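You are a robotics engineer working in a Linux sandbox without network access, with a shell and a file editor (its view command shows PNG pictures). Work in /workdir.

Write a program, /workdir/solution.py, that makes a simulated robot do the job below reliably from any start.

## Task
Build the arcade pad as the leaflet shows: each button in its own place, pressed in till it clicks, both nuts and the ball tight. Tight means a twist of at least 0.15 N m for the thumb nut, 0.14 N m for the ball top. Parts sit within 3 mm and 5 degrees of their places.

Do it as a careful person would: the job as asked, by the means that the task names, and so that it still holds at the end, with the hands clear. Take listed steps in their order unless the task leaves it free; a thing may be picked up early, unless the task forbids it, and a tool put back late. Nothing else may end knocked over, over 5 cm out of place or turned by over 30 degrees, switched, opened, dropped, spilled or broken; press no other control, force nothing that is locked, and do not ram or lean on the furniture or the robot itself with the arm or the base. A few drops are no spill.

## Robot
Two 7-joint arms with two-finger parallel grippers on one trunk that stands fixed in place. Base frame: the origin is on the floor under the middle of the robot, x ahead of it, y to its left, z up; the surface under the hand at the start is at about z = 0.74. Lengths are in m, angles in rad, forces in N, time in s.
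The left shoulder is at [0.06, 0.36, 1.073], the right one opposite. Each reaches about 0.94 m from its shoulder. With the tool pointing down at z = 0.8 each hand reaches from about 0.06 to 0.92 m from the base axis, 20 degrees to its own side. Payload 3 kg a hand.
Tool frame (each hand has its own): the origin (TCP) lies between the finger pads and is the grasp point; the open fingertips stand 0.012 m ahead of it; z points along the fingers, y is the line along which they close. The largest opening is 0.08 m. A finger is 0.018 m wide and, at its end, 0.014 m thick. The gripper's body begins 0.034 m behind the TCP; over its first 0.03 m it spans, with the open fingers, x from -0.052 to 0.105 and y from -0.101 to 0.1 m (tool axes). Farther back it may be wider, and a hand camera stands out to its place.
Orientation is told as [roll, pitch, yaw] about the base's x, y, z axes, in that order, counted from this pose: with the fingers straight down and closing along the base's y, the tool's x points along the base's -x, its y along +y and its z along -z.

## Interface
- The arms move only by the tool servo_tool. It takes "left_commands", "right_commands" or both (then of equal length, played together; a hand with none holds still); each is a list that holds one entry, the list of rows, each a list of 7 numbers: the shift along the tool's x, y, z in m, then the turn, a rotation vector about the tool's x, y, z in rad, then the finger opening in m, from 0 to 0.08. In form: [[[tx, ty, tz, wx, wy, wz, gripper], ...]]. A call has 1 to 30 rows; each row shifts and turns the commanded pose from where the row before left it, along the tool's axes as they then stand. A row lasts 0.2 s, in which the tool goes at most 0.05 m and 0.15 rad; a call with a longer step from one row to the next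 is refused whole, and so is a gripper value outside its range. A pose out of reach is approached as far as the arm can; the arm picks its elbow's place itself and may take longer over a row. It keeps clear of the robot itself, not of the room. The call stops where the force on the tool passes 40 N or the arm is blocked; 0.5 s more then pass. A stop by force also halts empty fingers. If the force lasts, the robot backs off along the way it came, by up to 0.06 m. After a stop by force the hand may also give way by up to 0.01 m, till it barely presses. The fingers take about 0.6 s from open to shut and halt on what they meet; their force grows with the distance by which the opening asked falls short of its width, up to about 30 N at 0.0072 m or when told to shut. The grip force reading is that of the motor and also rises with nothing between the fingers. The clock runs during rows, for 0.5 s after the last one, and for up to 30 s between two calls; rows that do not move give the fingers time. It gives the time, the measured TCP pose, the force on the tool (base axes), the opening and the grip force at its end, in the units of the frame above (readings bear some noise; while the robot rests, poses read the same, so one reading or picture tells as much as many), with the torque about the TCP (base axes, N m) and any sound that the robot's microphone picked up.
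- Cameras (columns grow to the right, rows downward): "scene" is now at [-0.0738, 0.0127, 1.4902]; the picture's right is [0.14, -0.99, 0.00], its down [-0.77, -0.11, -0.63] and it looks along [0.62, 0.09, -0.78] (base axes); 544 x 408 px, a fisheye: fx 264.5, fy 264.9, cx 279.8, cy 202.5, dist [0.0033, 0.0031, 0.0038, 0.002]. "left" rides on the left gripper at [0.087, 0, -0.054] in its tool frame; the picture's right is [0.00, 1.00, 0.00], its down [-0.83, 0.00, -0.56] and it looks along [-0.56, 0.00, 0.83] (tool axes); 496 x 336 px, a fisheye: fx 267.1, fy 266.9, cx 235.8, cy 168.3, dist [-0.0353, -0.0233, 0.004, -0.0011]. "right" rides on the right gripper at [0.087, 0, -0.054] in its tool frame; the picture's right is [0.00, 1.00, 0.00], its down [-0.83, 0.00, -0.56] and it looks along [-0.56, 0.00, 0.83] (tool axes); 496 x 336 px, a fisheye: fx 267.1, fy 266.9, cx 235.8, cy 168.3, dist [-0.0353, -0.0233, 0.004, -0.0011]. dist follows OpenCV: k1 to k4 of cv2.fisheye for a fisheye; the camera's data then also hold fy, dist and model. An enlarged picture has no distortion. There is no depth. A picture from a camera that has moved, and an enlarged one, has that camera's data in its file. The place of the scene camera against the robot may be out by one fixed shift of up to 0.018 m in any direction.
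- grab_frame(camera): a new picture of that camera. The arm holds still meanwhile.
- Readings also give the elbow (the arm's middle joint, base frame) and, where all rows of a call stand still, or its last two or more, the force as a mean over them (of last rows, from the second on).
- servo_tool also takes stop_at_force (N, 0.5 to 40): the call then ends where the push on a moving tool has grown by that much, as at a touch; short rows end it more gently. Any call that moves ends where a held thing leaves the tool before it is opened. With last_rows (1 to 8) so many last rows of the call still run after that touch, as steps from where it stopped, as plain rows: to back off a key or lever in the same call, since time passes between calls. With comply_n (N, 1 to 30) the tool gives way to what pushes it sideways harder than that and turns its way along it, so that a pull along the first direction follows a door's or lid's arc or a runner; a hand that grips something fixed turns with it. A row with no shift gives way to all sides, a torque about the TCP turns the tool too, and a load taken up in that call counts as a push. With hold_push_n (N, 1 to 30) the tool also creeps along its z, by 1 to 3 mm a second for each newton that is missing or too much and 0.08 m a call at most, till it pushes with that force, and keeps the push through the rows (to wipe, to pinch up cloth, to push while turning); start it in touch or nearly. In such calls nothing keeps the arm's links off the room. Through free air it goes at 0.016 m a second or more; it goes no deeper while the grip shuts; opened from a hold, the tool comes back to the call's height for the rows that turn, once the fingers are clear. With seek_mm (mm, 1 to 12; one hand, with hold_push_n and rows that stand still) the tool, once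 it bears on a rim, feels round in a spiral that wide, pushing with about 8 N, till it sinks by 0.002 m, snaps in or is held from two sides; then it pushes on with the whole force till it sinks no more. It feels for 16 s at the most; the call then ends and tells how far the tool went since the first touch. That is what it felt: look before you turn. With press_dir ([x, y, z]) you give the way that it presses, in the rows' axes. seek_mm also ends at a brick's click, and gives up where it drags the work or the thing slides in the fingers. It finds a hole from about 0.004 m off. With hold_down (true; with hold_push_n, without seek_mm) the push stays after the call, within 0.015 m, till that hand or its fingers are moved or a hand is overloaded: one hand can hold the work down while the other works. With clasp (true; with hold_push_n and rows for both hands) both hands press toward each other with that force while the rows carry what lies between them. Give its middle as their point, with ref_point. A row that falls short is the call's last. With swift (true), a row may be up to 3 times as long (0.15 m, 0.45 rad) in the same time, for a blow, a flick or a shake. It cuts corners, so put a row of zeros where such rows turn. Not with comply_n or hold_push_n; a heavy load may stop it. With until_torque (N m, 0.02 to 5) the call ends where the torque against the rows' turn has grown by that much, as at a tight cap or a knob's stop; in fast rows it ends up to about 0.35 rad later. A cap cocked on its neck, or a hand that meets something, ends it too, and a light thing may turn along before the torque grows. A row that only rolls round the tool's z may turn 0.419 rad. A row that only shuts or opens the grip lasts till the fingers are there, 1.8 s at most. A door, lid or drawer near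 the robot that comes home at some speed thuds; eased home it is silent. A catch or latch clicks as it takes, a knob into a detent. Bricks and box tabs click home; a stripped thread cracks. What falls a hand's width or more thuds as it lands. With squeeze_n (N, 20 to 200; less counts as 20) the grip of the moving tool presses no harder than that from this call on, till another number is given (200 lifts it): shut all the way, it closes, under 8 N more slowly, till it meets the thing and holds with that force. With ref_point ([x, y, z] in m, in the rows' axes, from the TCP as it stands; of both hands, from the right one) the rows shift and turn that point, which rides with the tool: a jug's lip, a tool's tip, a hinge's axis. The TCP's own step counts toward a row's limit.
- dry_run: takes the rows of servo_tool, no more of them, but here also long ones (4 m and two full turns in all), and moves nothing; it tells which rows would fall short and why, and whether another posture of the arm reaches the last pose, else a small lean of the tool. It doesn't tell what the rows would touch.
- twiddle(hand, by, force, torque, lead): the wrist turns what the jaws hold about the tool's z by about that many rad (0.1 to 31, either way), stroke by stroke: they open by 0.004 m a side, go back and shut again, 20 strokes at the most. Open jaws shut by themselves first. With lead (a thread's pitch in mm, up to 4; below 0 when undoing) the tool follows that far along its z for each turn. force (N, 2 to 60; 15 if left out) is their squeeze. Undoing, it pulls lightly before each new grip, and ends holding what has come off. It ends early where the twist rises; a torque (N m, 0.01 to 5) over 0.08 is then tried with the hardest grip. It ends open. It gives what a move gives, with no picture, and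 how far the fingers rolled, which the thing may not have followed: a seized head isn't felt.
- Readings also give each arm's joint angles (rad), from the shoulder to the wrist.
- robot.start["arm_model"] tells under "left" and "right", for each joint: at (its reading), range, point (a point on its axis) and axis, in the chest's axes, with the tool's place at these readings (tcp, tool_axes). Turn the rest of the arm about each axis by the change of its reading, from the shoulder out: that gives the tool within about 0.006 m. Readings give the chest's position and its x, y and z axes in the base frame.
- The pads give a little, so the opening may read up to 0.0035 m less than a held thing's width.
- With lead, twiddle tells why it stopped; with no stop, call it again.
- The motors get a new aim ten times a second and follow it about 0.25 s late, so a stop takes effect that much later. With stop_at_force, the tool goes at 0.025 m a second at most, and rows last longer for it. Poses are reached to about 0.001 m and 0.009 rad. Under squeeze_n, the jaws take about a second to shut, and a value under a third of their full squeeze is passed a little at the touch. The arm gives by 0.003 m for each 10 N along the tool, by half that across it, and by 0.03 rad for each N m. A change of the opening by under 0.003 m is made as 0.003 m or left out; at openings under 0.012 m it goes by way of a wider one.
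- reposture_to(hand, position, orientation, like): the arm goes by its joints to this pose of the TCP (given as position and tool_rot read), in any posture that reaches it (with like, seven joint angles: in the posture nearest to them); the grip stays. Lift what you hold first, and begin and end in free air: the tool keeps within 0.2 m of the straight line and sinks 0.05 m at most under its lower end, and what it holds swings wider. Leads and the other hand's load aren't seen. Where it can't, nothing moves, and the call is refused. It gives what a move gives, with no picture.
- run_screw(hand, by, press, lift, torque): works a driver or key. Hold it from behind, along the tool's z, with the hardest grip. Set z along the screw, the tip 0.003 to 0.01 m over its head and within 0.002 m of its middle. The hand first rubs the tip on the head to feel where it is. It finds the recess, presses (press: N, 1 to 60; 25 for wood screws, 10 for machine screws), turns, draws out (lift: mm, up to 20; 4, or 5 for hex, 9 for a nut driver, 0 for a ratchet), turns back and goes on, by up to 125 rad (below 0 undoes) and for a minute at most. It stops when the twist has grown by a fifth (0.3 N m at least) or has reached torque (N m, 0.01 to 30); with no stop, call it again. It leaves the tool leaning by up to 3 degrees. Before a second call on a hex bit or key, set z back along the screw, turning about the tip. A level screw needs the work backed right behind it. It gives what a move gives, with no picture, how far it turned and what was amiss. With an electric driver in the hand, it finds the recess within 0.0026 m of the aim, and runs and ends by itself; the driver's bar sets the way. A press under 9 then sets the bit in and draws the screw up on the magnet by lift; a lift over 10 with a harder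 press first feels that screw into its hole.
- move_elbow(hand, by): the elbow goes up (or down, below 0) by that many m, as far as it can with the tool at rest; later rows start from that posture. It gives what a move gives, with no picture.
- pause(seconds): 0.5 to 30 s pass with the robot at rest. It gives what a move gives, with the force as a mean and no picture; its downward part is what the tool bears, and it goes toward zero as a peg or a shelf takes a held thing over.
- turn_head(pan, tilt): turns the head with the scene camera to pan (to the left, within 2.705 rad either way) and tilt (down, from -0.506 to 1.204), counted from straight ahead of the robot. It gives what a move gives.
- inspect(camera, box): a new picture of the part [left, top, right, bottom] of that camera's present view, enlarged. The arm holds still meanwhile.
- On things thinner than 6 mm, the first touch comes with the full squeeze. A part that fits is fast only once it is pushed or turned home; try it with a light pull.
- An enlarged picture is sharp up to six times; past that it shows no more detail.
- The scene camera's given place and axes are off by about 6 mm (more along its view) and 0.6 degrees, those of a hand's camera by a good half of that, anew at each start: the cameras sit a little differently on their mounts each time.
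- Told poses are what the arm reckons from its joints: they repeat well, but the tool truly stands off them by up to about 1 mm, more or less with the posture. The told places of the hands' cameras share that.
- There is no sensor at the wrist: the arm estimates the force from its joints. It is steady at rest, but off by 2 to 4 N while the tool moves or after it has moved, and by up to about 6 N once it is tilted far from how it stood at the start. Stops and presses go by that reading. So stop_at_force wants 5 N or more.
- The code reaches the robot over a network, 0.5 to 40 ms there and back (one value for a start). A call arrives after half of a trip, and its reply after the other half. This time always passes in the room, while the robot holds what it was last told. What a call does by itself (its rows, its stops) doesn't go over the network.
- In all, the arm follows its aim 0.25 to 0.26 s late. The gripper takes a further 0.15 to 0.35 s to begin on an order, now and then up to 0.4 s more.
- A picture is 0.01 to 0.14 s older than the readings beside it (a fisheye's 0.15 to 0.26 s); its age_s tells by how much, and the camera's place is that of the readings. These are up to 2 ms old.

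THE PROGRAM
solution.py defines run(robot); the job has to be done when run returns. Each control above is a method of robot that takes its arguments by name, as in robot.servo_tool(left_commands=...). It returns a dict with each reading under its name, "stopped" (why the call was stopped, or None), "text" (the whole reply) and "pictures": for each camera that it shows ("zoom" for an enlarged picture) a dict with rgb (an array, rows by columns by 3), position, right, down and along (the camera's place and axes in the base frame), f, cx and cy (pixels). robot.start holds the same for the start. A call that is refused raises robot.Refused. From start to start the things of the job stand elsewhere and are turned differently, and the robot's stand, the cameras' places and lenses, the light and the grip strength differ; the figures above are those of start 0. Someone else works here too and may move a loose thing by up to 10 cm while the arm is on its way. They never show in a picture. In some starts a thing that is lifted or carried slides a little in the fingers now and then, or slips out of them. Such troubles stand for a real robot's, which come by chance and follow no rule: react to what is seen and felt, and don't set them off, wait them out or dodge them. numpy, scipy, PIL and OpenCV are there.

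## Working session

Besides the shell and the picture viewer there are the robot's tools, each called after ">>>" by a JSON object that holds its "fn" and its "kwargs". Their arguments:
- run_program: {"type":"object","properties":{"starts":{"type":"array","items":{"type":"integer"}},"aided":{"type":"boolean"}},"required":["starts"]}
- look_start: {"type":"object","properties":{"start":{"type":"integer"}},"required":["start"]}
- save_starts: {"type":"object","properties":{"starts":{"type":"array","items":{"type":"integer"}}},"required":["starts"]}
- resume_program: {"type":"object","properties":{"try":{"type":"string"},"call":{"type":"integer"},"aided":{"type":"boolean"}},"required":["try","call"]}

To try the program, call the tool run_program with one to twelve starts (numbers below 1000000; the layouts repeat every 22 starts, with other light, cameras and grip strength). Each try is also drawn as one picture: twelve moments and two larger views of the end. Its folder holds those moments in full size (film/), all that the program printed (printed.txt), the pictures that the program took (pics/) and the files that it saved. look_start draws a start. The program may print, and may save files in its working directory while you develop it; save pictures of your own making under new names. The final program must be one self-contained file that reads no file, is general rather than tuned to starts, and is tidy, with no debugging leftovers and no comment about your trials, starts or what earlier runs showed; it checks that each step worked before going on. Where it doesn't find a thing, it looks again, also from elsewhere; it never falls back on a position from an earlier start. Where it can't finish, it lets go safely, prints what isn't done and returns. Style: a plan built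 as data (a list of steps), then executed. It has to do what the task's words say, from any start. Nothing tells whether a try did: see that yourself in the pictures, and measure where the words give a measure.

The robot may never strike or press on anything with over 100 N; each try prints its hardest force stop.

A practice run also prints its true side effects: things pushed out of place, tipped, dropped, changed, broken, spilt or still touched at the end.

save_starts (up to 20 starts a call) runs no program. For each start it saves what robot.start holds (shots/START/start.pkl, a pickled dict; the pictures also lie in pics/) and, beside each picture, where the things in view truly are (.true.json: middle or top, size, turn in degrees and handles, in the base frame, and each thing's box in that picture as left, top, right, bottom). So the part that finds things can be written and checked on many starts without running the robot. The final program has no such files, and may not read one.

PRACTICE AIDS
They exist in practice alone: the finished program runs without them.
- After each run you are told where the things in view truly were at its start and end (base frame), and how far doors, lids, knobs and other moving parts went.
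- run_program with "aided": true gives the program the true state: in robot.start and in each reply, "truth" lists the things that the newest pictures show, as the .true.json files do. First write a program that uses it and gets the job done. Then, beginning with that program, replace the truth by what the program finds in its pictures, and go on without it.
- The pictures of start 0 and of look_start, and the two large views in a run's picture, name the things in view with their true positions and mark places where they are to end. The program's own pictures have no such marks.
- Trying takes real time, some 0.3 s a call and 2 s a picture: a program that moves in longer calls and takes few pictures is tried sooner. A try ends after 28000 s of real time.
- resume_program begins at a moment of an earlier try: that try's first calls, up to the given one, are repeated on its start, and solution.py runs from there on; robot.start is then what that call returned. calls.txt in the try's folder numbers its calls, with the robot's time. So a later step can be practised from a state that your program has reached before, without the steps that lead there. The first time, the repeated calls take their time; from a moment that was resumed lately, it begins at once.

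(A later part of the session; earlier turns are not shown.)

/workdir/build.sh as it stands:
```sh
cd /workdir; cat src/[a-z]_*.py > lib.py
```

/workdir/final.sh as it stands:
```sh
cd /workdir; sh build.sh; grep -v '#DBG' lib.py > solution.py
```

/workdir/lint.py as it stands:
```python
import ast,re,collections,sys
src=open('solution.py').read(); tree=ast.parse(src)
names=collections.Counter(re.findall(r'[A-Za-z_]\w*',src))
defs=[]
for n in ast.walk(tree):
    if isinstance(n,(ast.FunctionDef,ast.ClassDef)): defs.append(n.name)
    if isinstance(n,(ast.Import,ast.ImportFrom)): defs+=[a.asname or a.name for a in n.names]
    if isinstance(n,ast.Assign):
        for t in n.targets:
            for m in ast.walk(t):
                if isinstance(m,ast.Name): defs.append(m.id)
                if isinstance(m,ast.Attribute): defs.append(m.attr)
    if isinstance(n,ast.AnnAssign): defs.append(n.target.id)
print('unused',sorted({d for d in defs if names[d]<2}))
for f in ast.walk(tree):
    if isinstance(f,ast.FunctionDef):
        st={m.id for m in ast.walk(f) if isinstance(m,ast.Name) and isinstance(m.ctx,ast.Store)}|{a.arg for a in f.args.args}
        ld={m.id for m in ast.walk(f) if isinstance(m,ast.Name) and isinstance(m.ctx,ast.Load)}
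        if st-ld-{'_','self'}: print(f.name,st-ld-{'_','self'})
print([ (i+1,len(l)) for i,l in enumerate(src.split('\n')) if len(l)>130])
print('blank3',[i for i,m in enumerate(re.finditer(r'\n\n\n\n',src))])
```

>>> {"fn": "run_program", "kwargs": {"starts": [66,78,79,80,81,82,83,84,85,86,87]}}

```text
start 66: the program ran to its end; ended at 1557 s after 595 calls; force stops 0; side effects: none; picture: runs/049_start66/film.png
truly, at the start (base frame, m): lever unit middle [0.514, 0.237, 0.774], turned 23.0 degrees; lever plate middle [0.755, 0.295, 0.756], turned -103.0 degrees; shaft sleeve middle [0.868, 0.389, 0.759], turned 29.0 degrees; dust washer middle [0.725, 0.401, 0.761], turned -90.0 degrees; thumb nut middle [0.699, 0.471, 0.748], turned -132.0 degrees; thumb nut middle [0.598, 0.359, 0.748], turned -83.0 degrees; ball top middle [0.628, 0.546, 0.756], turned 116.0 degrees; large red pushbutton middle [0.871, -0.225, 0.755], turned 130.0 degrees; large red pushbutton middle [0.658, -0.353, 0.755], turned -135.0 degrees; large yellow pushbutton middle [0.521, -0.068, 0.755], turned -70.0 degrees; large yellow pushbutton middle [0.583, -0.28, 0.755], turned 149.0 degrees; large green pushbutton middle [0.487, -0.386, 0.755], turned 113.0 degrees; large green pushbutton middle [0.671, -0.191, 0.755], turned -60.0 degrees; large blue pushbutton middle [0.826, 0.037, 0.755], turned 29.0 degrees; large blue pushbutton middle [0.492, 0.079, 0.755], turned 17.0 degrees; small white pushbutton middle [0.605, -0.148, 0.755], turned 54.0 degrees
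truly, at the end (base frame, m): lever unit middle [0.662, 0.164, 0.806], turned 2.0 degrees; lever plate middle [0.663, 0.165, 0.794], turned -90.0 degrees; shaft sleeve middle [0.662, 0.165, 0.811], turned 9.0 degrees; dust washer middle [0.662, 0.165, 0.798], turned -112.0 degrees; thumb nut middle [0.615, 0.164, 0.805], turned 136.0 degrees; thumb nut middle [0.709, 0.165, 0.805], turned -102.0 degrees; ball top middle [0.662, 0.164, 0.848], turned 88.0 degrees; large red pushbutton middle [0.671, 0.065, 0.787], turned 140.0 degrees; large red pushbutton middle [0.629, 0.064, 0.787], turned -99.0 degrees; large yellow pushbutton middle [0.684, 0.025, 0.787], turned -100.0 degrees; large yellow pushbutton middle [0.642, 0.024, 0.787], turned -126.0 degrees; large green pushbutton middle [0.642, -0.016, 0.787], turned -169.0 degrees; large green pushbutton middle [0.684, -0.015, 0.787], turned -165.0 degrees; large blue pushbutton middle [0.679, -0.055, 0.787], turned 81.0 degrees; large blue pushbutton middle [0.637, -0.056, 0.787], turned 75.0 degrees; small white pushbutton middle [0.732, 0.025, 0.787], turned 117.0 degrees
The arcade pad is built.

start 78: the program ran to its end; ended at 2370 s after 885 calls; force stops 0; side effects: none; picture: runs/049_start78/film.png
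truly, at the start (base frame, m): lever unit middle [0.551, -0.061, 0.774], turned -159.0 degrees; lever plate middle [0.782, 0.308, 0.756], turned -101.0 degrees; shaft sleeve middle [0.856, 0.188, 0.759], turned 104.0 degrees; dust washer middle [0.748, 0.43, 0.761], turned -96.0 degrees; thumb nut middle [0.866, 0.42, 0.748], turned 97.0 degrees; thumb nut middle [0.548, 0.411, 0.748], turned -139.0 degrees; ball top middle [0.634, 0.54, 0.756], turned 31.0 degrees; large red pushbutton middle [0.821, -0.358, 0.755], turned -140.0 degrees; large red pushbutton middle [0.494, -0.167, 0.755], turned 44.0 degrees; large yellow pushbutton middle [0.579, -0.293, 0.755], turned -121.0 degrees; large yellow pushbutton middle [0.864, -0.007, 0.755], turned 8.0 degrees; large green pushbutton middle [0.883, -0.265, 0.755], turned 23.0 degrees; large green pushbutton middle [0.809, -0.285, 0.755], turned 74.0 degrees; large blue pushbutton middle [0.657, -0.139, 0.755], turned -143.0 degrees; large blue pushbutton middle [0.852, -0.198, 0.755], turned 64.0 degrees; small white pushbutton middle [0.603, -0.14, 0.755], turned 94.0 degrees
truly, at the end (base frame, m): lever unit middle [0.678, 0.164, 0.806], turned -179.0 degrees; lever plate middle [0.678, 0.163, 0.794], turned -90.0 degrees; shaft sleeve middle [0.678, 0.164, 0.811], turned -92.0 degrees; dust washer middle [0.678, 0.164, 0.798], turned -123.0 degrees; thumb nut middle [0.631, 0.164, 0.805], turned 70.0 degrees; thumb nut middle [0.725, 0.164, 0.805], turned -163.0 degrees; ball top middle [0.678, 0.164, 0.848], turned 1.0 degrees; large red pushbutton middle [0.687, 0.064, 0.787], turned -79.0 degrees; large red pushbutton middle [0.645, 0.064, 0.787], turned 38.0 degrees; large yellow pushbutton middle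 [0.657, 0.024, 0.787], turned -73.0 degrees; large yellow pushbutton middle [0.699, 0.024, 0.787], turned -69.0 degrees; large green pushbutton middle [0.699, -0.016, 0.787], turned 141.0 degrees; large green pushbutton middle [0.657, -0.016, 0.787], turned 144.0 degrees; large blue pushbutton middle [0.651, -0.056, 0.787], turned -144.0 degrees; large blue pushbutton middle [0.693, -0.056, 0.787], turned 93.0 degrees; small white pushbutton middle [0.747, 0.024, 0.787], turned 61.0 degrees
Setback with the thumb nut: the thumb nut has been moved.
Setback with the small white button: the small white button has been moved.
The arcade pad is built.

start 79: the program ran to its end; ended at 1703 s after 658 calls; force stops 0; side effects: none; picture: runs/049_start79/film.png
truly, at the start (base frame, m): lever unit middle [0.667, 0.524, 0.774], turned -127.0 degrees; lever plate middle [0.83, 0.251, 0.756], turned -76.0 degrees; shaft sleeve middle [0.856, 0.029, 0.759], turned 144.0 degrees; dust washer middle [0.786, 0.407, 0.761], turned -118.0 degrees; thumb nut middle [0.6, 0.3, 0.748], turned -121.0 degrees; thumb nut middle [0.557, 0.083, 0.748], turned 22.0 degrees; ball top middle [0.609, 0.371, 0.756], turned -133.0 degrees; large red pushbutton middle [0.807, -0.401, 0.755], turned -102.0 degrees; large red pushbutton middle [0.53, 0.002, 0.755], turned -43.0 degrees; large yellow pushbutton middle [0.91, -0.275, 0.755], turned -110.0 degrees; large yellow pushbutton middle [0.588, -0.204, 0.755], turned 13.0 degrees; large green pushbutton middle [0.788, -0.207, 0.755], turned 58.0 degrees; large green pushbutton middle [0.561, -0.107, 0.755], turned 136.0 degrees; large blue pushbutton middle [0.669, -0.207, 0.755], turned -60.0 degrees; large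 blue pushbutton middle [0.894, -0.18, 0.755], turned -39.0 degrees; small white pushbutton middle [0.602, -0.298, 0.755], turned 171.0 degrees
truly, at the end (base frame, m): lever unit middle [0.713, 0.115, 0.806], turned -180.0 degrees; lever plate middle [0.714, 0.115, 0.794], turned -89.0 degrees; shaft sleeve middle [0.713, 0.115, 0.811], turned -27.0 degrees; dust washer middle [0.714, 0.115, 0.798], turned -141.0 degrees; thumb nut middle [0.76, 0.115, 0.805], turned -99.0 degrees; thumb nut middle [0.666, 0.114, 0.805], turned -6.0 degrees; ball top middle [0.713, 0.115, 0.848], turned -155.0 degrees; large red pushbutton middle [0.722, 0.015, 0.787], turned -70.0 degrees; large red pushbutton middle [0.68, 0.015, 0.787], turned -32.0 degrees; large yellow pushbutton middle [0.735, -0.025, 0.787], turned -179.0 degrees; large yellow pushbutton middle [0.693, -0.025, 0.787], turned 83.0 degrees; large green pushbutton middle [0.735, -0.065, 0.787], turned -78.0 degrees; large green pushbutton middle [0.693, -0.065, 0.787], turned -139.0 degrees; large blue pushbutton middle [0.687, -0.105, 0.787], turned -56.0 degrees; large blue pushbutton middle [0.729, -0.105, 0.787], turned -45.0 degrees; small white pushbutton middle [0.783, -0.024, 0.787], turned -164.0 degrees
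Setback with the large green button: the large green button has been moved.
The arcade pad is built.

start 80: the program ran to its end; ended at 1567 s after 620 calls; force stops 0; side effects: none; picture: runs/049_start80/film.png
truly, at the start (base frame, m): lever unit middle [0.521, 0.166, 0.774], turned 156.0 degrees; lever plate middle [0.653, 0.231, 0.756], turned -91.0 degrees; shaft sleeve middle [0.516, -0.028, 0.759], turned -79.0 degrees; dust washer middle [0.781, 0.338, 0.761], turned -77.0 degrees; thumb nut middle [0.524, 0.245, 0.748], turned 133.0 degrees; thumb nut middle [0.445, 0.165, 0.748], turned 25.0 degrees; ball top middle [0.587, 0.339, 0.756], turned -176.0 degrees; large red pushbutton middle [0.584, -0.39, 0.755], turned -43.0 degrees; large red pushbutton middle [0.632, -0.25, 0.755], turned -23.0 degrees; large yellow pushbutton middle [0.514, 0.051, 0.755], turned -162.0 degrees; large yellow pushbutton middle [0.508, -0.374, 0.755], turned 175.0 degrees; large green pushbutton middle [0.529, -0.26, 0.755], turned -93.0 degrees; large green pushbutton middle [0.644, -0.414, 0.755], turned 4.0 degrees; large blue pushbutton middle [0.666, -0.32, 0.755], turned -96.0 degrees; large blue pushbutton middle [0.858, -0.439, 0.755], turned -91.0 degrees; small white pushbutton middle [0.799, -0.229, 0.755], turned -23.0 degrees
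truly, at the end (base frame, m): lever unit middle [0.663, 0.065, 0.806], turned -178.0 degrees; lever plate middle [0.663, 0.064, 0.794], turned -90.0 degrees; shaft sleeve middle [0.662, 0.064, 0.811], turned -106.0 degrees; dust washer middle [0.663, 0.064, 0.798], turned -102.0 degrees; thumb nut middle [0.616, 0.064, 0.805], turned 108.0 degrees; thumb nut middle [0.71, 0.065, 0.805], turned 34.0 degrees; ball top middle [0.663, 0.065, 0.848], turned 172.0 degrees; large red pushbutton middle [0.63, -0.036, 0.787], turned -9.0 degrees; large red pushbutton middle [0.672, -0.035, 0.787], turned -67.0 degrees; large yellow pushbutton middle [0.684, -0.075, 0.787], turned -168.0 degrees; large yellow pushbutton middle [0.642, -0.075, 0.787], turned -98.0 degrees; large green pushbutton middle [0.642, -0.115, 0.787], turned -22.0 degrees; large green pushbutton middle [0.684, -0.115, 0.787], turned -30.0 degrees; large blue pushbutton middle [0.637, -0.156, 0.787], turned -21.0 degrees; large blue pushbutton middle [0.679, -0.155, 0.787], turned -38.0 degrees; small white pushbutton middle [0.732, -0.115, 0.787], turned 63.0 degrees
Setback with the large yellow button: the large yellow button has been moved.
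The arcade pad is built.

start 81: the program ran to its end; ended at 1713 s after 632 calls; force stops 0; side effects: none; picture: runs/049_start81/film.png
truly, at the start (base frame, m): lever unit middle [0.534, 0.117, 0.774], turned 131.0 degrees; lever plate middle [0.689, 0.343, 0.756], turned -82.0 degrees; shaft sleeve middle [0.575, 0.395, 0.759], turned 9.0 degrees; dust washer middle [0.699, 0.512, 0.761], turned -97.0 degrees; thumb nut middle [0.572, 0.48, 0.748], turned 8.0 degrees; thumb nut middle [0.532, 0.286, 0.748], turned -145.0 degrees; ball top middle [0.628, 0.593, 0.756], turned -23.0 degrees; large red pushbutton middle [0.566, -0.262, 0.755], turned -172.0 degrees; large red pushbutton middle [0.778, -0.087, 0.755], turned 117.0 degrees; large yellow pushbutton middle [0.863, -0.025, 0.755], turned 100.0 degrees; large yellow pushbutton middle [0.807, -0.244, 0.755], turned 9.0 degrees; large green pushbutton middle [0.542, -0.159, 0.755], turned 57.0 degrees; large green pushbutton middle [0.546, -0.047, 0.755], turned -33.0 degrees; large blue pushbutton middle [0.873, -0.205, 0.755], turned 27.0 degrees; large blue pushbutton middle [0.685, -0.217, 0.755], turned -27.0 degrees; small white pushbutton middle [0.611, -0.172, 0.755], turned -25.0 degrees
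truly, at the end (base frame, m): lever unit middle [0.681, 0.214, 0.806], turned -178.0 degrees; lever plate middle [0.681, 0.215, 0.794], turned -90.0 degrees; shaft sleeve middle [0.681, 0.214, 0.811], turned -5.0 degrees; dust washer middle [0.681, 0.214, 0.798], turned -123.0 degrees; thumb nut middle [0.634, 0.214, 0.805], turned -45.0 degrees; thumb nut middle [0.728, 0.215, 0.805], turned -173.0 degrees; ball top middle [0.681, 0.214, 0.848], turned -99.0 degrees; large red pushbutton middle [0.647, 0.114, 0.787], turned -145.0 degrees; large red pushbutton middle [0.689, 0.114, 0.787], turned 61.0 degrees; large yellow pushbutton middle [0.702, 0.074, 0.787], turned 35.0 degrees; large yellow pushbutton middle [0.66, 0.074, 0.787], turned 78.0 degrees; large green pushbutton middle [0.66, 0.034, 0.787], turned 113.0 degrees; large green pushbutton middle [0.702, 0.034, 0.787], turned -80.0 degrees; large blue pushbutton middle [0.696, -0.006, 0.787], turned 48.0 degrees; large blue pushbutton middle [0.654, -0.006, 0.787], turned 35.0 degrees; small white pushbutton middle [0.75, 0.075, 0.787], turned -3.0 degrees
The arcade pad is built.

start 82: the program ran to its end; ended at 1553 s after 609 calls; force stops 0; side effects: none; picture: runs/049_start82/film.png
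truly, at the start (base frame, m): lever unit middle [0.885, 0.395, 0.774], turned 28.0 degrees; lever plate middle [0.728, 0.308, 0.756], turned -79.0 degrees; shaft sleeve middle [0.634, 0.312, 0.759], turned -66.0 degrees; dust washer middle [0.637, 0.461, 0.761], turned -82.0 degrees; thumb nut middle [0.466, 0.297, 0.748], turned 175.0 degrees; thumb nut middle [0.498, 0.097, 0.748], turned 125.0 degrees; ball top middle [0.554, 0.563, 0.756], turned -84.0 degrees; large red pushbutton middle [0.755, -0.371, 0.755], turned 124.0 degrees; large red pushbutton middle [0.554, -0.358, 0.755], turned -11.0 degrees; large yellow pushbutton middle [0.509, -0.028, 0.755], turned -4.0 degrees; large yellow pushbutton middle [0.481, -0.26, 0.755], turned 126.0 degrees; large green pushbutton middle [0.563, -0.269, 0.755], turned -33.0 degrees; large green pushbutton middle [0.832, 0.044, 0.755], turned 159.0 degrees; large blue pushbutton middle [0.765, -0.201, 0.755], turned 40.0 degrees; large blue pushbutton middle [0.488, -0.103, 0.755], turned -171.0 degrees; small white pushbutton middle [0.696, -0.13, 0.755], turned 18.0 degrees
truly, at the end (base frame, m): lever unit middle [0.664, 0.166, 0.806], turned 1.0 degrees; lever plate middle [0.664, 0.165, 0.794], turned -90.0 degrees; shaft sleeve middle [0.664, 0.166, 0.811], turned -19.0 degrees; dust washer middle [0.664, 0.166, 0.798], turned -110.0 degrees; thumb nut middle [0.617, 0.165, 0.805], turned 169.0 degrees; thumb nut middle [0.711, 0.166, 0.805], turned 117.0 degrees; ball top middle [0.664, 0.166, 0.848], turned -117.0 degrees; large red pushbutton middle [0.672, 0.066, 0.787], turned 108.0 degrees; large red pushbutton middle [0.63, 0.065, 0.787], turned 36.0 degrees; large yellow pushbutton middle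 [0.685, 0.026, 0.787], turned -23.0 degrees; large yellow pushbutton middle [0.643, 0.025, 0.787], turned -169.0 degrees; large green pushbutton middle [0.643, -0.015, 0.787], turned 32.0 degrees; large green pushbutton middle [0.685, -0.014, 0.787], turned -55.0 degrees; large blue pushbutton middle [0.679, -0.054, 0.787], turned 35.0 degrees; large blue pushbutton middle [0.637, -0.055, 0.787], turned -128.0 degrees; small white pushbutton middle [0.733, -0.014, 0.787], turned 12.0 degrees
The arcade pad is built.

start 83: the program ran to its end; ended at 1535 s after 623 calls; force stops 0; side effects: none; picture: runs/049_start83/film.png
truly, at the start (base frame, m): lever unit middle [0.755, 0.39, 0.774], turned -165.0 degrees; lever plate middle [0.675, 0.205, 0.756], turned -66.0 degrees; shaft sleeve middle [0.535, 0.487, 0.759], turned 173.0 degrees; dust washer middle [0.695, 0.315, 0.761], turned -90.0 degrees; thumb nut middle [0.607, 0.417, 0.748], turned 143.0 degrees; thumb nut middle [0.474, 0.146, 0.748], turned 143.0 degrees; ball top middle [0.844, 0.26, 0.756], turned 115.0 degrees; large red pushbutton middle [0.816, -0.443, 0.755], turned -101.0 degrees; large red pushbutton middle [0.731, -0.34, 0.755], turned 16.0 degrees; large yellow pushbutton middle [0.463, -0.125, 0.755], turned 71.0 degrees; large yellow pushbutton middle [0.6, -0.289, 0.755], turned -27.0 degrees; large green pushbutton middle [0.609, -0.461, 0.755], turned -38.0 degrees; large green pushbutton middle [0.802, -0.062, 0.755], turned 160.0 degrees; large blue pushbutton middle [0.561, -0.394, 0.755], turned 129.0 degrees; large blue pushbutton middle [0.511, 0.073, 0.755], turned -102.0 degrees; small white pushbutton middle [0.788, -0.266, 0.755], turned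 112.0 degrees
truly, at the end (base frame, m): lever unit middle [0.665, 0.066, 0.806], turned -178.0 degrees; lever plate middle [0.665, 0.066, 0.794], turned -90.0 degrees; shaft sleeve middle [0.665, 0.066, 0.811], turned 134.0 degrees; dust washer middle [0.665, 0.066, 0.798], turned -112.0 degrees; thumb nut middle [0.712, 0.066, 0.805], turned 119.0 degrees; thumb nut middle [0.618, 0.066, 0.805], turned 131.0 degrees; ball top middle [0.665, 0.066, 0.848], turned 115.0 degrees; large red pushbutton middle [0.673, -0.034, 0.787], turned -69.0 degrees; large red pushbutton middle [0.631, -0.034, 0.787], turned 43.0 degrees; large yellow pushbutton middle [0.643, -0.074, 0.787], turned 124.0 degrees; large yellow pushbutton middle [0.685, -0.074, 0.787], turned -111.0 degrees; large green pushbutton middle [0.643, -0.114, 0.787], turned 57.0 degrees; large green pushbutton middle [0.685, -0.114, 0.787], turned 114.0 degrees; large blue pushbutton middle [0.637, -0.154, 0.787], turned -142.0 degrees; large blue pushbutton middle [0.679, -0.154, 0.787], turned -68.0 degrees; small white pushbutton middle [0.733, -0.074, 0.787], turned 144.0 degrees
Setback with the lever unit: the lever unit has been moved.
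The arcade pad is built.

start 84: the program ran to its end; ended at 1551 s after 596 calls; force stops 0; side effects: none; picture: runs/049_start84/film.png
truly, at the start (base frame, m): lever unit middle [0.576, 0.345, 0.774], turned 105.0 degrees; lever plate middle [0.812, 0.254, 0.756], turned -111.0 degrees; shaft sleeve middle [0.519, 0.011, 0.759], turned -18.0 degrees; dust washer middle [0.766, 0.399, 0.761], turned -54.0 degrees; thumb nut middle [0.629, 0.257, 0.748], turned 57.0 degrees; thumb nut middle [0.549, 0.139, 0.748], turned -149.0 degrees; ball top middle [0.541, 0.447, 0.756], turned 171.0 degrees; large red pushbutton middle [0.745, -0.412, 0.755], turned -161.0 degrees; large red pushbutton middle [0.666, -0.335, 0.755], turned -150.0 degrees; large yellow pushbutton middle [0.906, -0.174, 0.755], turned 40.0 degrees; large yellow pushbutton middle [0.503, -0.299, 0.755], turned 13.0 degrees; large green pushbutton middle [0.654, -0.435, 0.755], turned -81.0 degrees; large green pushbutton middle [0.637, -0.217, 0.755], turned 6.0 degrees; large blue pushbutton middle [0.552, -0.199, 0.755], turned 14.0 degrees; large blue pushbutton middle [0.533, -0.07, 0.755], turned 178.0 degrees; small white pushbutton middle [0.557, -0.269, 0.755], turned -150.0 degrees
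truly, at the end (base frame, m): lever unit middle [0.714, 0.115, 0.806], turned 92.0 degrees; lever plate middle [0.714, 0.115, 0.794], turned -89.0 degrees; shaft sleeve middle [0.714, 0.115, 0.811], turned -5.0 degrees; dust washer middle [0.713, 0.115, 0.798], turned -78.0 degrees; thumb nut middle [0.761, 0.115, 0.805], turned 72.0 degrees; thumb nut middle [0.667, 0.115, 0.805], turned -170.0 degrees; ball top middle [0.714, 0.115, 0.848], turned 142.0 degrees; large red pushbutton middle [0.722, 0.015, 0.787], turned -126.0 degrees; large red pushbutton middle [0.68, 0.015, 0.787], turned -122.0 degrees; large yellow pushbutton middle [0.735, -0.025, 0.787], turned -125.0 degrees; large yellow pushbutton middle [0.693, -0.025, 0.787], turned 94.0 degrees; large green pushbutton middle [0.693, -0.065, 0.787], turned 10.0 degrees; large green pushbutton middle [0.735, -0.065, 0.787], turned -90.0 degrees; large blue pushbutton middle [0.687, -0.105, 0.787], turned 75.0 degrees; large blue pushbutton middle [0.729, -0.105, 0.787], turned -177.0 degrees; small white pushbutton middle [0.783, -0.024, 0.787], turned -169.0 degrees
The arcade pad is built.

start 85: the program ran to its end; ended at 1824 s after 665 calls; force stops 0; side effects: none; picture: runs/049_start85/film.png
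truly, at the start (base frame, m): lever unit middle [0.604, 0.437, 0.774], turned -160.0 degrees; lever plate middle [0.735, 0.32, 0.756], turned -102.0 degrees; shaft sleeve middle [0.915, 0.188, 0.759], turned -174.0 degrees; dust washer middle [0.762, 0.431, 0.761], turned -84.0 degrees; thumb nut middle [0.627, 0.216, 0.748], turned -110.0 degrees; thumb nut middle [0.636, 0.139, 0.748], turned 178.0 degrees; ball top middle [0.913, 0.504, 0.756], turned 174.0 degrees; large red pushbutton middle [0.818, -0.152, 0.755], turned -179.0 degrees; large red pushbutton middle [0.567, -0.087, 0.755], turned -4.0 degrees; large yellow pushbutton middle [0.63, -0.306, 0.755], turned 1.0 degrees; large yellow pushbutton middle [0.718, -0.262, 0.755], turned -110.0 degrees; large green pushbutton middle [0.648, -0.131, 0.755], turned 96.0 degrees; large green pushbutton middle [0.705, -0.163, 0.755], turned 71.0 degrees; large blue pushbutton middle [0.637, -0.213, 0.755], turned -155.0 degrees; large blue pushbutton middle [0.84, -0.374, 0.755], turned 120.0 degrees; small white pushbutton middle [0.798, -0.221, 0.755], turned 123.0 degrees
truly, at the end (base frame, m): lever unit middle [0.734, 0.163, 0.806], turned -177.0 degrees; lever plate middle [0.735, 0.163, 0.794], turned -89.0 degrees; shaft sleeve middle [0.734, 0.163, 0.811], turned -120.0 degrees; dust washer middle [0.734, 0.163, 0.798], turned -106.0 degrees; thumb nut middle [0.781, 0.164, 0.805], turned -147.0 degrees; thumb nut middle [0.687, 0.162, 0.805], turned -57.0 degrees; ball top middle [0.734, 0.163, 0.848], turned -149.0 degrees; large red pushbutton middle [0.744, 0.063, 0.787], turned 138.0 degrees; large red pushbutton middle [0.702, 0.062, 0.787], turned -16.0 degrees; large yellow pushbutton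 middle [0.715, 0.023, 0.787], turned 86.0 degrees; large yellow pushbutton middle [0.757, 0.024, 0.787], turned -88.0 degrees; large green pushbutton middle [0.716, -0.017, 0.787], turned 163.0 degrees; large green pushbutton middle [0.758, -0.016, 0.787], turned 51.0 degrees; large blue pushbutton middle [0.711, -0.057, 0.787], turned -99.0 degrees; large blue pushbutton middle [0.753, -0.056, 0.787], turned 160.0 degrees; small white pushbutton middle [0.806, -0.015, 0.787], turned -139.0 degrees
The arcade pad is built.

start 86: the program ran to its end; ended at 1565 s after 616 calls; force stops 0; side effects: none; picture: runs/049_start86/film.png
truly, at the start (base frame, m): lever unit middle [0.771, 0.598, 0.774], turned -70.0 degrees; lever plate middle [0.67, 0.363, 0.756], turned -84.0 degrees; shaft sleeve middle [0.576, 0.309, 0.759], turned -33.0 degrees; dust washer middle [0.743, 0.457, 0.761], turned -90.0 degrees; thumb nut middle [0.476, 0.296, 0.748], turned 45.0 degrees; thumb nut middle [0.479, 0.385, 0.748], turned -180.0 degrees; ball top middle [0.592, 0.457, 0.756], turned -122.0 degrees; large red pushbutton middle [0.578, -0.191, 0.755], turned -59.0 degrees; large red pushbutton middle [0.667, -0.126, 0.755], turned 176.0 degrees; large yellow pushbutton middle [0.516, 0.216, 0.755], turned 23.0 degrees; large yellow pushbutton middle [0.675, -0.213, 0.755], turned -26.0 degrees; large green pushbutton middle [0.643, -0.338, 0.755], turned -56.0 degrees; large green pushbutton middle [0.489, 0.047, 0.755], turned -53.0 degrees; large blue pushbutton middle [0.56, -0.114, 0.755], turned 36.0 degrees; large blue pushbutton middle [0.847, -0.159, 0.755], turned -71.0 degrees; small white pushbutton middle [0.506, 0.125, 0.755],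 turned -145.0 degrees
truly, at the end (base frame, m): lever unit middle [0.661, 0.214, 0.806], turned -89.0 degrees; lever plate middle [0.661, 0.214, 0.794], turned -89.0 degrees; shaft sleeve middle [0.661, 0.214, 0.811], turned 34.0 degrees; dust washer middle [0.661, 0.214, 0.798], turned -112.0 degrees; thumb nut middle [0.708, 0.215, 0.805], turned 23.0 degrees; thumb nut middle [0.614, 0.214, 0.805], turned 160.0 degrees; ball top middle [0.661, 0.214, 0.848], turned -144.0 degrees; large red pushbutton middle [0.629, 0.114, 0.787], turned -36.0 degrees; large red pushbutton middle [0.671, 0.114, 0.787], turned 85.0 degrees; large yellow pushbutton middle [0.684, 0.075, 0.787], turned -13.0 degrees; large yellow pushbutton middle [0.642, 0.074, 0.787], turned 43.0 degrees; large green pushbutton middle [0.642, 0.034, 0.787], turned 21.0 degrees; large green pushbutton middle [0.684, 0.035, 0.787], turned -77.0 degrees; large blue pushbutton middle [0.637, -0.006, 0.787], turned 87.0 degrees; large blue pushbutton middle [0.679, -0.005, 0.787], turned -45.0 degrees; small white pushbutton middle [0.732, 0.075, 0.787], turned -140.0 degrees
The arcade pad is built.

start 87: the program ran to its end; ended at 1564 s after 624 calls; force stops 0; side effects: none; picture: runs/049_start87/film.png
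truly, at the start (base frame, m): lever unit middle [0.509, 0.341, 0.774], turned 165.0 degrees; lever plate middle [0.646, 0.262, 0.756], turned -93.0 degrees; shaft sleeve middle [0.496, 0.487, 0.759], turned 169.0 degrees; dust washer middle [0.667, 0.353, 0.761], turned -90.0 degrees; thumb nut middle [0.528, 0.176, 0.748], turned -104.0 degrees; thumb nut middle [0.486, 0.118, 0.748], turned 74.0 degrees; ball top middle [0.684, 0.489, 0.756], turned 124.0 degrees; large red pushbutton middle [0.776, -0.254, 0.755], turned 22.0 degrees; large red pushbutton middle [0.813, -0.107, 0.755], turned 100.0 degrees; large yellow pushbutton middle [0.464, -0.013, 0.755], turned -169.0 degrees; large yellow pushbutton middle [0.508, -0.133, 0.755], turned 83.0 degrees; large green pushbutton middle [0.709, -0.333, 0.755], turned 42.0 degrees; large green pushbutton middle [0.866, -0.168, 0.755], turned -69.0 degrees; large blue pushbutton middle [0.529, -0.257, 0.755], turned -169.0 degrees; large blue pushbutton middle [0.689, -0.204, 0.755], turned -136.0 degrees; small white pushbutton middle [0.522, 0.032, 0.755], turned -38.0 degrees
truly, at the end (base frame, m): lever unit middle [0.664, 0.114, 0.806], turned -179.0 degrees; lever plate middle [0.665, 0.115, 0.794], turned -90.0 degrees; shaft sleeve middle [0.664, 0.115, 0.811], turned 126.0 degrees; dust washer middle [0.663, 0.115, 0.798], turned -111.0 degrees; thumb nut middle [0.617, 0.114, 0.805], turned -97.0 degrees; thumb nut middle [0.711, 0.115, 0.805], turned 89.0 degrees; ball top middle [0.664, 0.114, 0.848], turned 91.0 degrees; large red pushbutton middle [0.63, 0.014, 0.787], turned 77.0 degrees; large red pushbutton middle [0.672, 0.014, 0.787], turned -81.0 degrees; large yellow pushbutton middle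 [0.642, -0.026, 0.787], turned -122.0 degrees; large yellow pushbutton middle [0.684, -0.026, 0.787], turned 57.0 degrees; large green pushbutton middle [0.642, -0.066, 0.787], turned 126.0 degrees; large green pushbutton middle [0.684, -0.066, 0.787], turned -61.0 degrees; large blue pushbutton middle [0.637, -0.106, 0.787], turned -114.0 degrees; large blue pushbutton middle [0.679, -0.106, 0.787], turned 170.0 degrees; small white pushbutton middle [0.732, -0.065, 0.787], turned 52.0 degrees
Setback with the large green button: the right hand stopped in row 14 (right hand): the held thing left the tool; the commanded pose is now the measured one.
The arcade pad is built.
```

```bash
cd /workdir; for d in runs/04[689]_start*; do echo -n "${d#runs/}:$(grep -c 'torque asked' $d/log.txt)/$(grep -c ' twiddle' $d/log.txt)/$(grep -c 'right snap\|left snap' $d/log.txt) "; done; echo; cat runs/04[689]_start*/log.txt | grep '!!' | sed 's/.*!! *\(left\|right\) //; s/row [0-9]*//; s/(left hand)\|(right hand)//' | cut -c1-140 | sort | uniq -c | sort -rn | head -12; L=runs/049_start78/log.txt; grep -E "TROUBLE|traces|examined|gone|pushed|effort|slid " $L | head -24 | cut -c1-190
```

```text
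046_start54:3/6/11 046_start56:3/11/11 046_start59:3/8/11 046_start63:3/7/11 048_start66:2/5/10 048_start67:3/7/11 048_start68:3/7/11 048_start69:3/7/11 048_start70:3/9/11 048_start71:3/6/11 048_start72:3/8/11 048_start73:3/8/11 048_start74:2/9/11 048_start75:3/7/11 048_start76:3/8/11 048_start77:3/6/11 049_start66:3/7/11 049_start78:3/6/11 049_start79:3/6/11 049_start80:3/7/11 049_start81:3/7/11 049_start82:3/7/11 049_start83:3/8/11 049_start84:3/7/11 049_start85:3/7/11 049_start86:3/7/11 049_start87:3/7/11 
    296 snap stopped in  : the force on the tool changed by as much as was asked; the commanded pose now lies on the row's line, as far along as the
     79 None the twist at the wrist rose to the torque asked for
      1 None stopped in  : the held thing left the tool; the commanded pose is now the measured one
[149s #23] lever unit left effort 0.15 lean 0.0 from [ 0.55 -0.06] 
[187s #30] lever plate left effort 2.9 lean 0.0 from [0.78 0.31] 
[220s #37] thumb nut right effort 3.55 lean 0.0 from [ 0.58 -0.29] relay
[257s #38] TROUBLE the thumb nut has been moved
[273s #40]    traces thumb nut [[580.0, -295.0, 738.0]] [ 0.58 -0.29  0.74]
[293s #43]    examined thumb nut [ 580.4  -295.36  738.36] [ 577.08 -284.    749.39] 39.64 -49.87 0.42
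[323s #47]    traces thumb nut [[578.0, -295.0, 738.0], [732.0, 295.0, 738.0], [740.0, 311.0, 738.0], [806.0, 289.0, 738.0], [788.0, 289.0, 738.0], [803.0, 269.0, 738.0], [780.0, 308.0, 738.
[341s #50]    examined thumb nut [ 577.52 -294.65  738.36] [ 565.3  -287.34  748.89] 46.4 -5.51 0.38
[375s #53]    examined thumb nut [732.15 294.78 738.36] [761.86 302.28 750.84] 99.29 -11.51 0.0
[403s #56]    examined thumb nut [739.65 311.28 738.36] [765.4  320.06 752.  ] 98.25 -11.75 0.0
[432s #60]    traces thumb nut [[729.0, 295.0, 738.0], [797.0, 406.0, 738.0], [812.0, 317.0, 738.0], [752.0, 302.0, 738.0], [809.0, 293.0, 738.0], [824.0, 445.0, 738.0], [702.0, 452.0, 738.0
[449s #63]    examined thumb nut [729.15 294.78 738.36] [761.39 302.23 752.1 ] 99.68 -11.58 0.0
[476s #66]    examined thumb nut [796.65 405.78 738.36] [813.18 404.43 744.74] 67.45 -6.65 0.35
[504s #69]    examined thumb nut [811.65 317.28 738.36] [797.31 294.59 744.9 ] 68.36 -11.49 0.0
[541s #73]    traces thumb nut [[578.0, -292.0, 738.0], [587.0, -308.0, 738.0]] [ 0.58 -0.29  0.74]
[561s #76]    examined thumb nut [ 577.9  -291.99  738.36] [ 583.21 -289.81  764.08] 150.26 -28.27 0.42
[590s #79]    examined thumb nut [ 586.65 -308.22  738.36] [ 569.9  -289.92  746.05] 23.25 25.01 0.43
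[626s #83]    gone large yellow button [551.56 411.48 738.32]
[626s #83]    traces thumb nut [[552.0, 405.0, 738.0], [848.0, 412.0, 738.0], [687.0, 431.0, 738.0], [804.0, 428.0, 738.0], [701.0, 457.0, 738.0], [791.0, 403.0, 738.0], [804.0, 287.0, 738.0
[644s #86]    examined thumb nut [551.7  404.95 738.36] [547.04 411.26 739.2 ] 0.0 4.7 0.85
[644s #86] thumb nut left effort 1.07 lean 0.0 from [0.55 0.41] 
[872s #97] thumb nut left effort 5.0 lean -0.1 from [0.87 0.42] relay
[922s #99] thumb nut left effort 1.18 lean 0.0 from [0.49 0.02] 
[1118s #110] small white button left effort 1.37 lean -0.1 from [ 0.6  -0.14] 
```

```bash
cd /workdir; L=runs/048_start74/log.txt; grep -E "twiddle|torque asked|seated (thumb|ball)" $L | cut -c1-130
```

```text
[350s #44]    twiddle [-0.04  0.    3.12] 19.55 7 -3.44
[359s #46]    seated thumb nut [-0.18  0.04  3.39  0.4  -0.6  -0.  ] 0.83
[425s #46]    twiddle [0.14 0.04 2.22] 19.55 7 -3.46
[434s #48]    seated thumb nut [-0.31  0.09  0.61  0.66 -0.04  0.  ] 0.9
[471s #48]    !! left None the twist at the wrist rose to the torque asked for
[471s #48]    twiddle [ 0.01 -0.07  1.22] 3.91 5 -0.73
[476s #50]    seated thumb nut [-0.14  0.04  0.43  0.64 -0.41  0.  ] 0.83
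[488s #52]    seated thumb nut [ 0.26  0.18  0.4   0.29 -0.03 -0.  ] 0.96
[580s #57]    twiddle [-0.3   0.15  3.02] 19.9 7 -3.43
[590s #59]    seated thumb nut [-0.44  0.09  3.34 -0.46  0.87 -0.  ] 0.94
[657s #59]    twiddle [-0.87  0.53  3.12] 19.9 7 -3.44
[667s #61]    seated thumb nut [-0.17  0.05  0.29 -1.42  0.02  0.  ] 0.96
[735s #61]    twiddle [-1.07  1.36  1.32] 16.75 7 -3.46
[745s #63]    seated thumb nut [-0.33 -0.04  0.39 -0.53  0.69  0.  ] 0.99
[829s #63]    twiddle [-0.35  0.02  2.42] 17.0 9 0.07
[833s #65]    seated thumb nut [-0.13  0.13  0.25  0.37  0.4   0.  ] 0.87
[845s #67]    seated thumb nut [-0.06  0.08  0.26  0.7   0.02  0.  ] 0.89
[1626s #187]    twiddle [-0.11  0.35  1.42] 19.55 7 -3.43
[1635s #189]    seated ball top [-0.41  0.13  2.77 -0.13 -0.41 -0.  ] 1.0
[1713s #189]    !! left None the twist at the wrist rose to the torque asked for
[1713s #189]    twiddle [-0.11  0.79  0.12] 17.82 8 -1.35
[1719s #191]    seated ball top [-0.51  0.16  0.19 -0.17 -0.51  0.  ] 1.0
[1719s #193]    seated ball top [-0.5   0.18  0.14 -0.18 -0.51  0.  ] 1.0
```

```bash
cd /workdir && ls && sh final.sh && python3 lint.py | tail -5 && wc solution.py && diff solution.py final_v45.py && echo same
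```

```text
base0.py
build.sh
cache0.pkl
dev.py
e1.py
e10.py
e11.py
e12.py
e13.py
e14.py
e15.py
e16.py
e17.py
e2.py
e3.py
e3lib.py
e4.py
e4r.py
e5.py
e5r.py
e6.py
e7.py
e8.py
e9.py
ed.py
final.sh
final_v40.py
final_v42.py
final_v44.py
final_v45.py
g1.py
g2.pkl
g2.py
g3.pkl
g3.py
g4.py
g5.py
last.sh
lib.py
lint.py
m.png
m2.png
m3.png
mk.sh
mont.py
p39.py
p40.py
p41.py
p42.py
p43.py
p44.py
p45.py
p46.py
p47.py
pics
pics.py
runs
shots
show.sh
sights.pkl
solution.py
src
src_v20
src_v28
src_v38
src_v39
src_v40
src_v41
src_v42
src_v43
src_v44
src_v45
start0
t1.py
t10.py
t11.py
t12.py
t13.py
t14.py
t15.py
t16.py
t17.py
t18.py
t19.py
t2.py
t20.py
t21.py
t22.py
t23.py
t24.py
t25.py
t26.py
t27.py
t28.py
t29.py
t3.py
t30.py
t31.py
t32.py
t33.py
t34.py
t35.py
t36.py
t37.py
t38.py
t39.py
t4.py
t40.py
t41.py
t42.py
t43.py
t44.py
t45.py
t46.py
t47.py
t48.py
t49.py
t5.py
t50.py
t51.py
t52.py
t53.py
t54.py
t55.py
t56.py
t6.py
t7.py
t8.py
t9.py
truth.pkl
util.py
worlds.pkl
hides {'eye'}
edges {'eye'}
leave {'part'}
[]
blank3 []
  2049  12242 101610 solution.py
same
```

```bash
cd /workdir && grep -n "def screw_tight" -A75 solution.py
```

```text
1877:    def screw_tight(self, part):
1878-        hand, kind, tries_at_bottom = self.hand, part.kind, 0
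1879-        straight = tool_pose(UP * (kind.waist * MM + FINGERTIP - kind.bite * MM), hand.yaw(hand.tool) - heading(self.bench.case))
1880-
1881-        def tool_at(height):
1882-            return raised(self.bench.case @ part.seat @ straight, height)
1883-
1884-        for _ in range(10):
1885-            if not hand.load:
1886-                height = self.height_of(part)
1887-                tries_at_bottom += height < 0.8 * MM
1888-                if height < 1.2 * MM and tries_at_bottom >= 3:
1889-                    break
1890-                hand.move(tool_at(25 * MM), tool_at(max(0, height)), stride=6 * MM)
1891-            hand.call("twiddle", hand=hand.name, by=31, force=15, torque=TIGHTENING_TORQUE, lead=THREAD_PITCH)
1892-            tries_at_bottom = 3 if "torque asked" in hand.stopped else tries_at_bottom
1893-            hand.load, hand.opening = None, opening_for(kind, 6)
1894-            hand.unwind()
1895-            hand.move(pose(hand.tool[:3, 3], tool_at(0)[:3, :3]), tool_at(35 * MM), stride=8 * MM)
1896-        else:
1897-            raise Trouble(f"the {part.name} does not get tight")
1898-        if kind is NUT:
1899-            hand.move(tool_at(25 * MM), tool_at(0), stride=6 * MM)
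1900-            hand.grip(0)
1901-            hand.roll(1.2, 0.12)
1902-            hand.grip(opening_for(kind, 6))
1903-            hand.move(raised(hand.tool, 35 * MM), stride=8 * MM)
1904-
1905-    def click_in(self, part):
1906-        hand = self.hand
1907-        self.leave(part)
1908-        self.height_of(part)
1909-        top = carry(self.bench.case @ part.seat, UP * part.kind.height * MM)
1910-        touch = pose(top - hand.tool[:3, 2] * FINGERTIP, hand.tool[:3, :3])
1911-        hand.grip(0)
1912-        hand.move(raised(touch, 10 * MM), stride=0.012)
1913-        for force in (27, 35):
1914-            if not self.clicked():
1915-                hand.feel(raised(touch, -25 * MM), stride=2 * MM, force=force)
1916-                hand.move(raised(touch, 10 * MM), stride=0.012)
1917-        hand.opening = opening_for(part.kind, 7)
1918-        hand.move(raised(touch, 30 * MM), stride=8 * MM)
1919-        if not self.clicked():
1920-            raise Trouble(f"the {part.name} does not click")
1921-
1922-    def clicked(self):
1923-        return any("snap" in sound for hand in self.hands for sound in hand.sounds)
1924-
1925-    # ---- the steps
1926-
1927-    def deliver(self, step, seat):
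1928-        """Brings a part for this step into its seat; the hand still holds it then."""
1929-        bench, hands = self.bench, self.hands
1930-        for _ in range(12):
1931-            fitting = [part for part in bench.parts if part.name == step.name and part.seat is None]
1932-            if all(part.frame is None for part in fitting):
1933-                self.look_for(fitting[0])
1934-            fitting = [part for part in fitting if part.frame is not None]
1935-            transfer = plan_fetch(hands, bench, fitting, seat)
1936-            if transfer.part is None and any(self.slide_clear(part) for part in fitting if part.toppled or part.kind.rest):
1937-                continue
1938-            if transfer.effort > HARD_EFFORT and any(self.shift_case(part, seat) for part in fitting):
1939-                continue
1940-            if transfer.part is None:
1941-                transfer = easiest(plan_clearing(hands, bench, part, seat) for part in fitting)
1942-            if transfer.part is None:
1943-                break
1944-            self.pick_up(transfer)
1945-            if transfer.spot is None:
1946-                self.put_in(transfer.hand, seat @ transfer.turn)
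1947-                transfer.part.seat = seat
1948-                return
1949-            self.put_down(transfer.hand, transfer.spot @ transfer.turn)
1950-            if tilt(transfer.source) > LEVEL:
1951-                self.find_again(transfer.part, transfer.part.frame)
1952-        raise Trouble(f"no hand can bring the {step.name} to its place")
```

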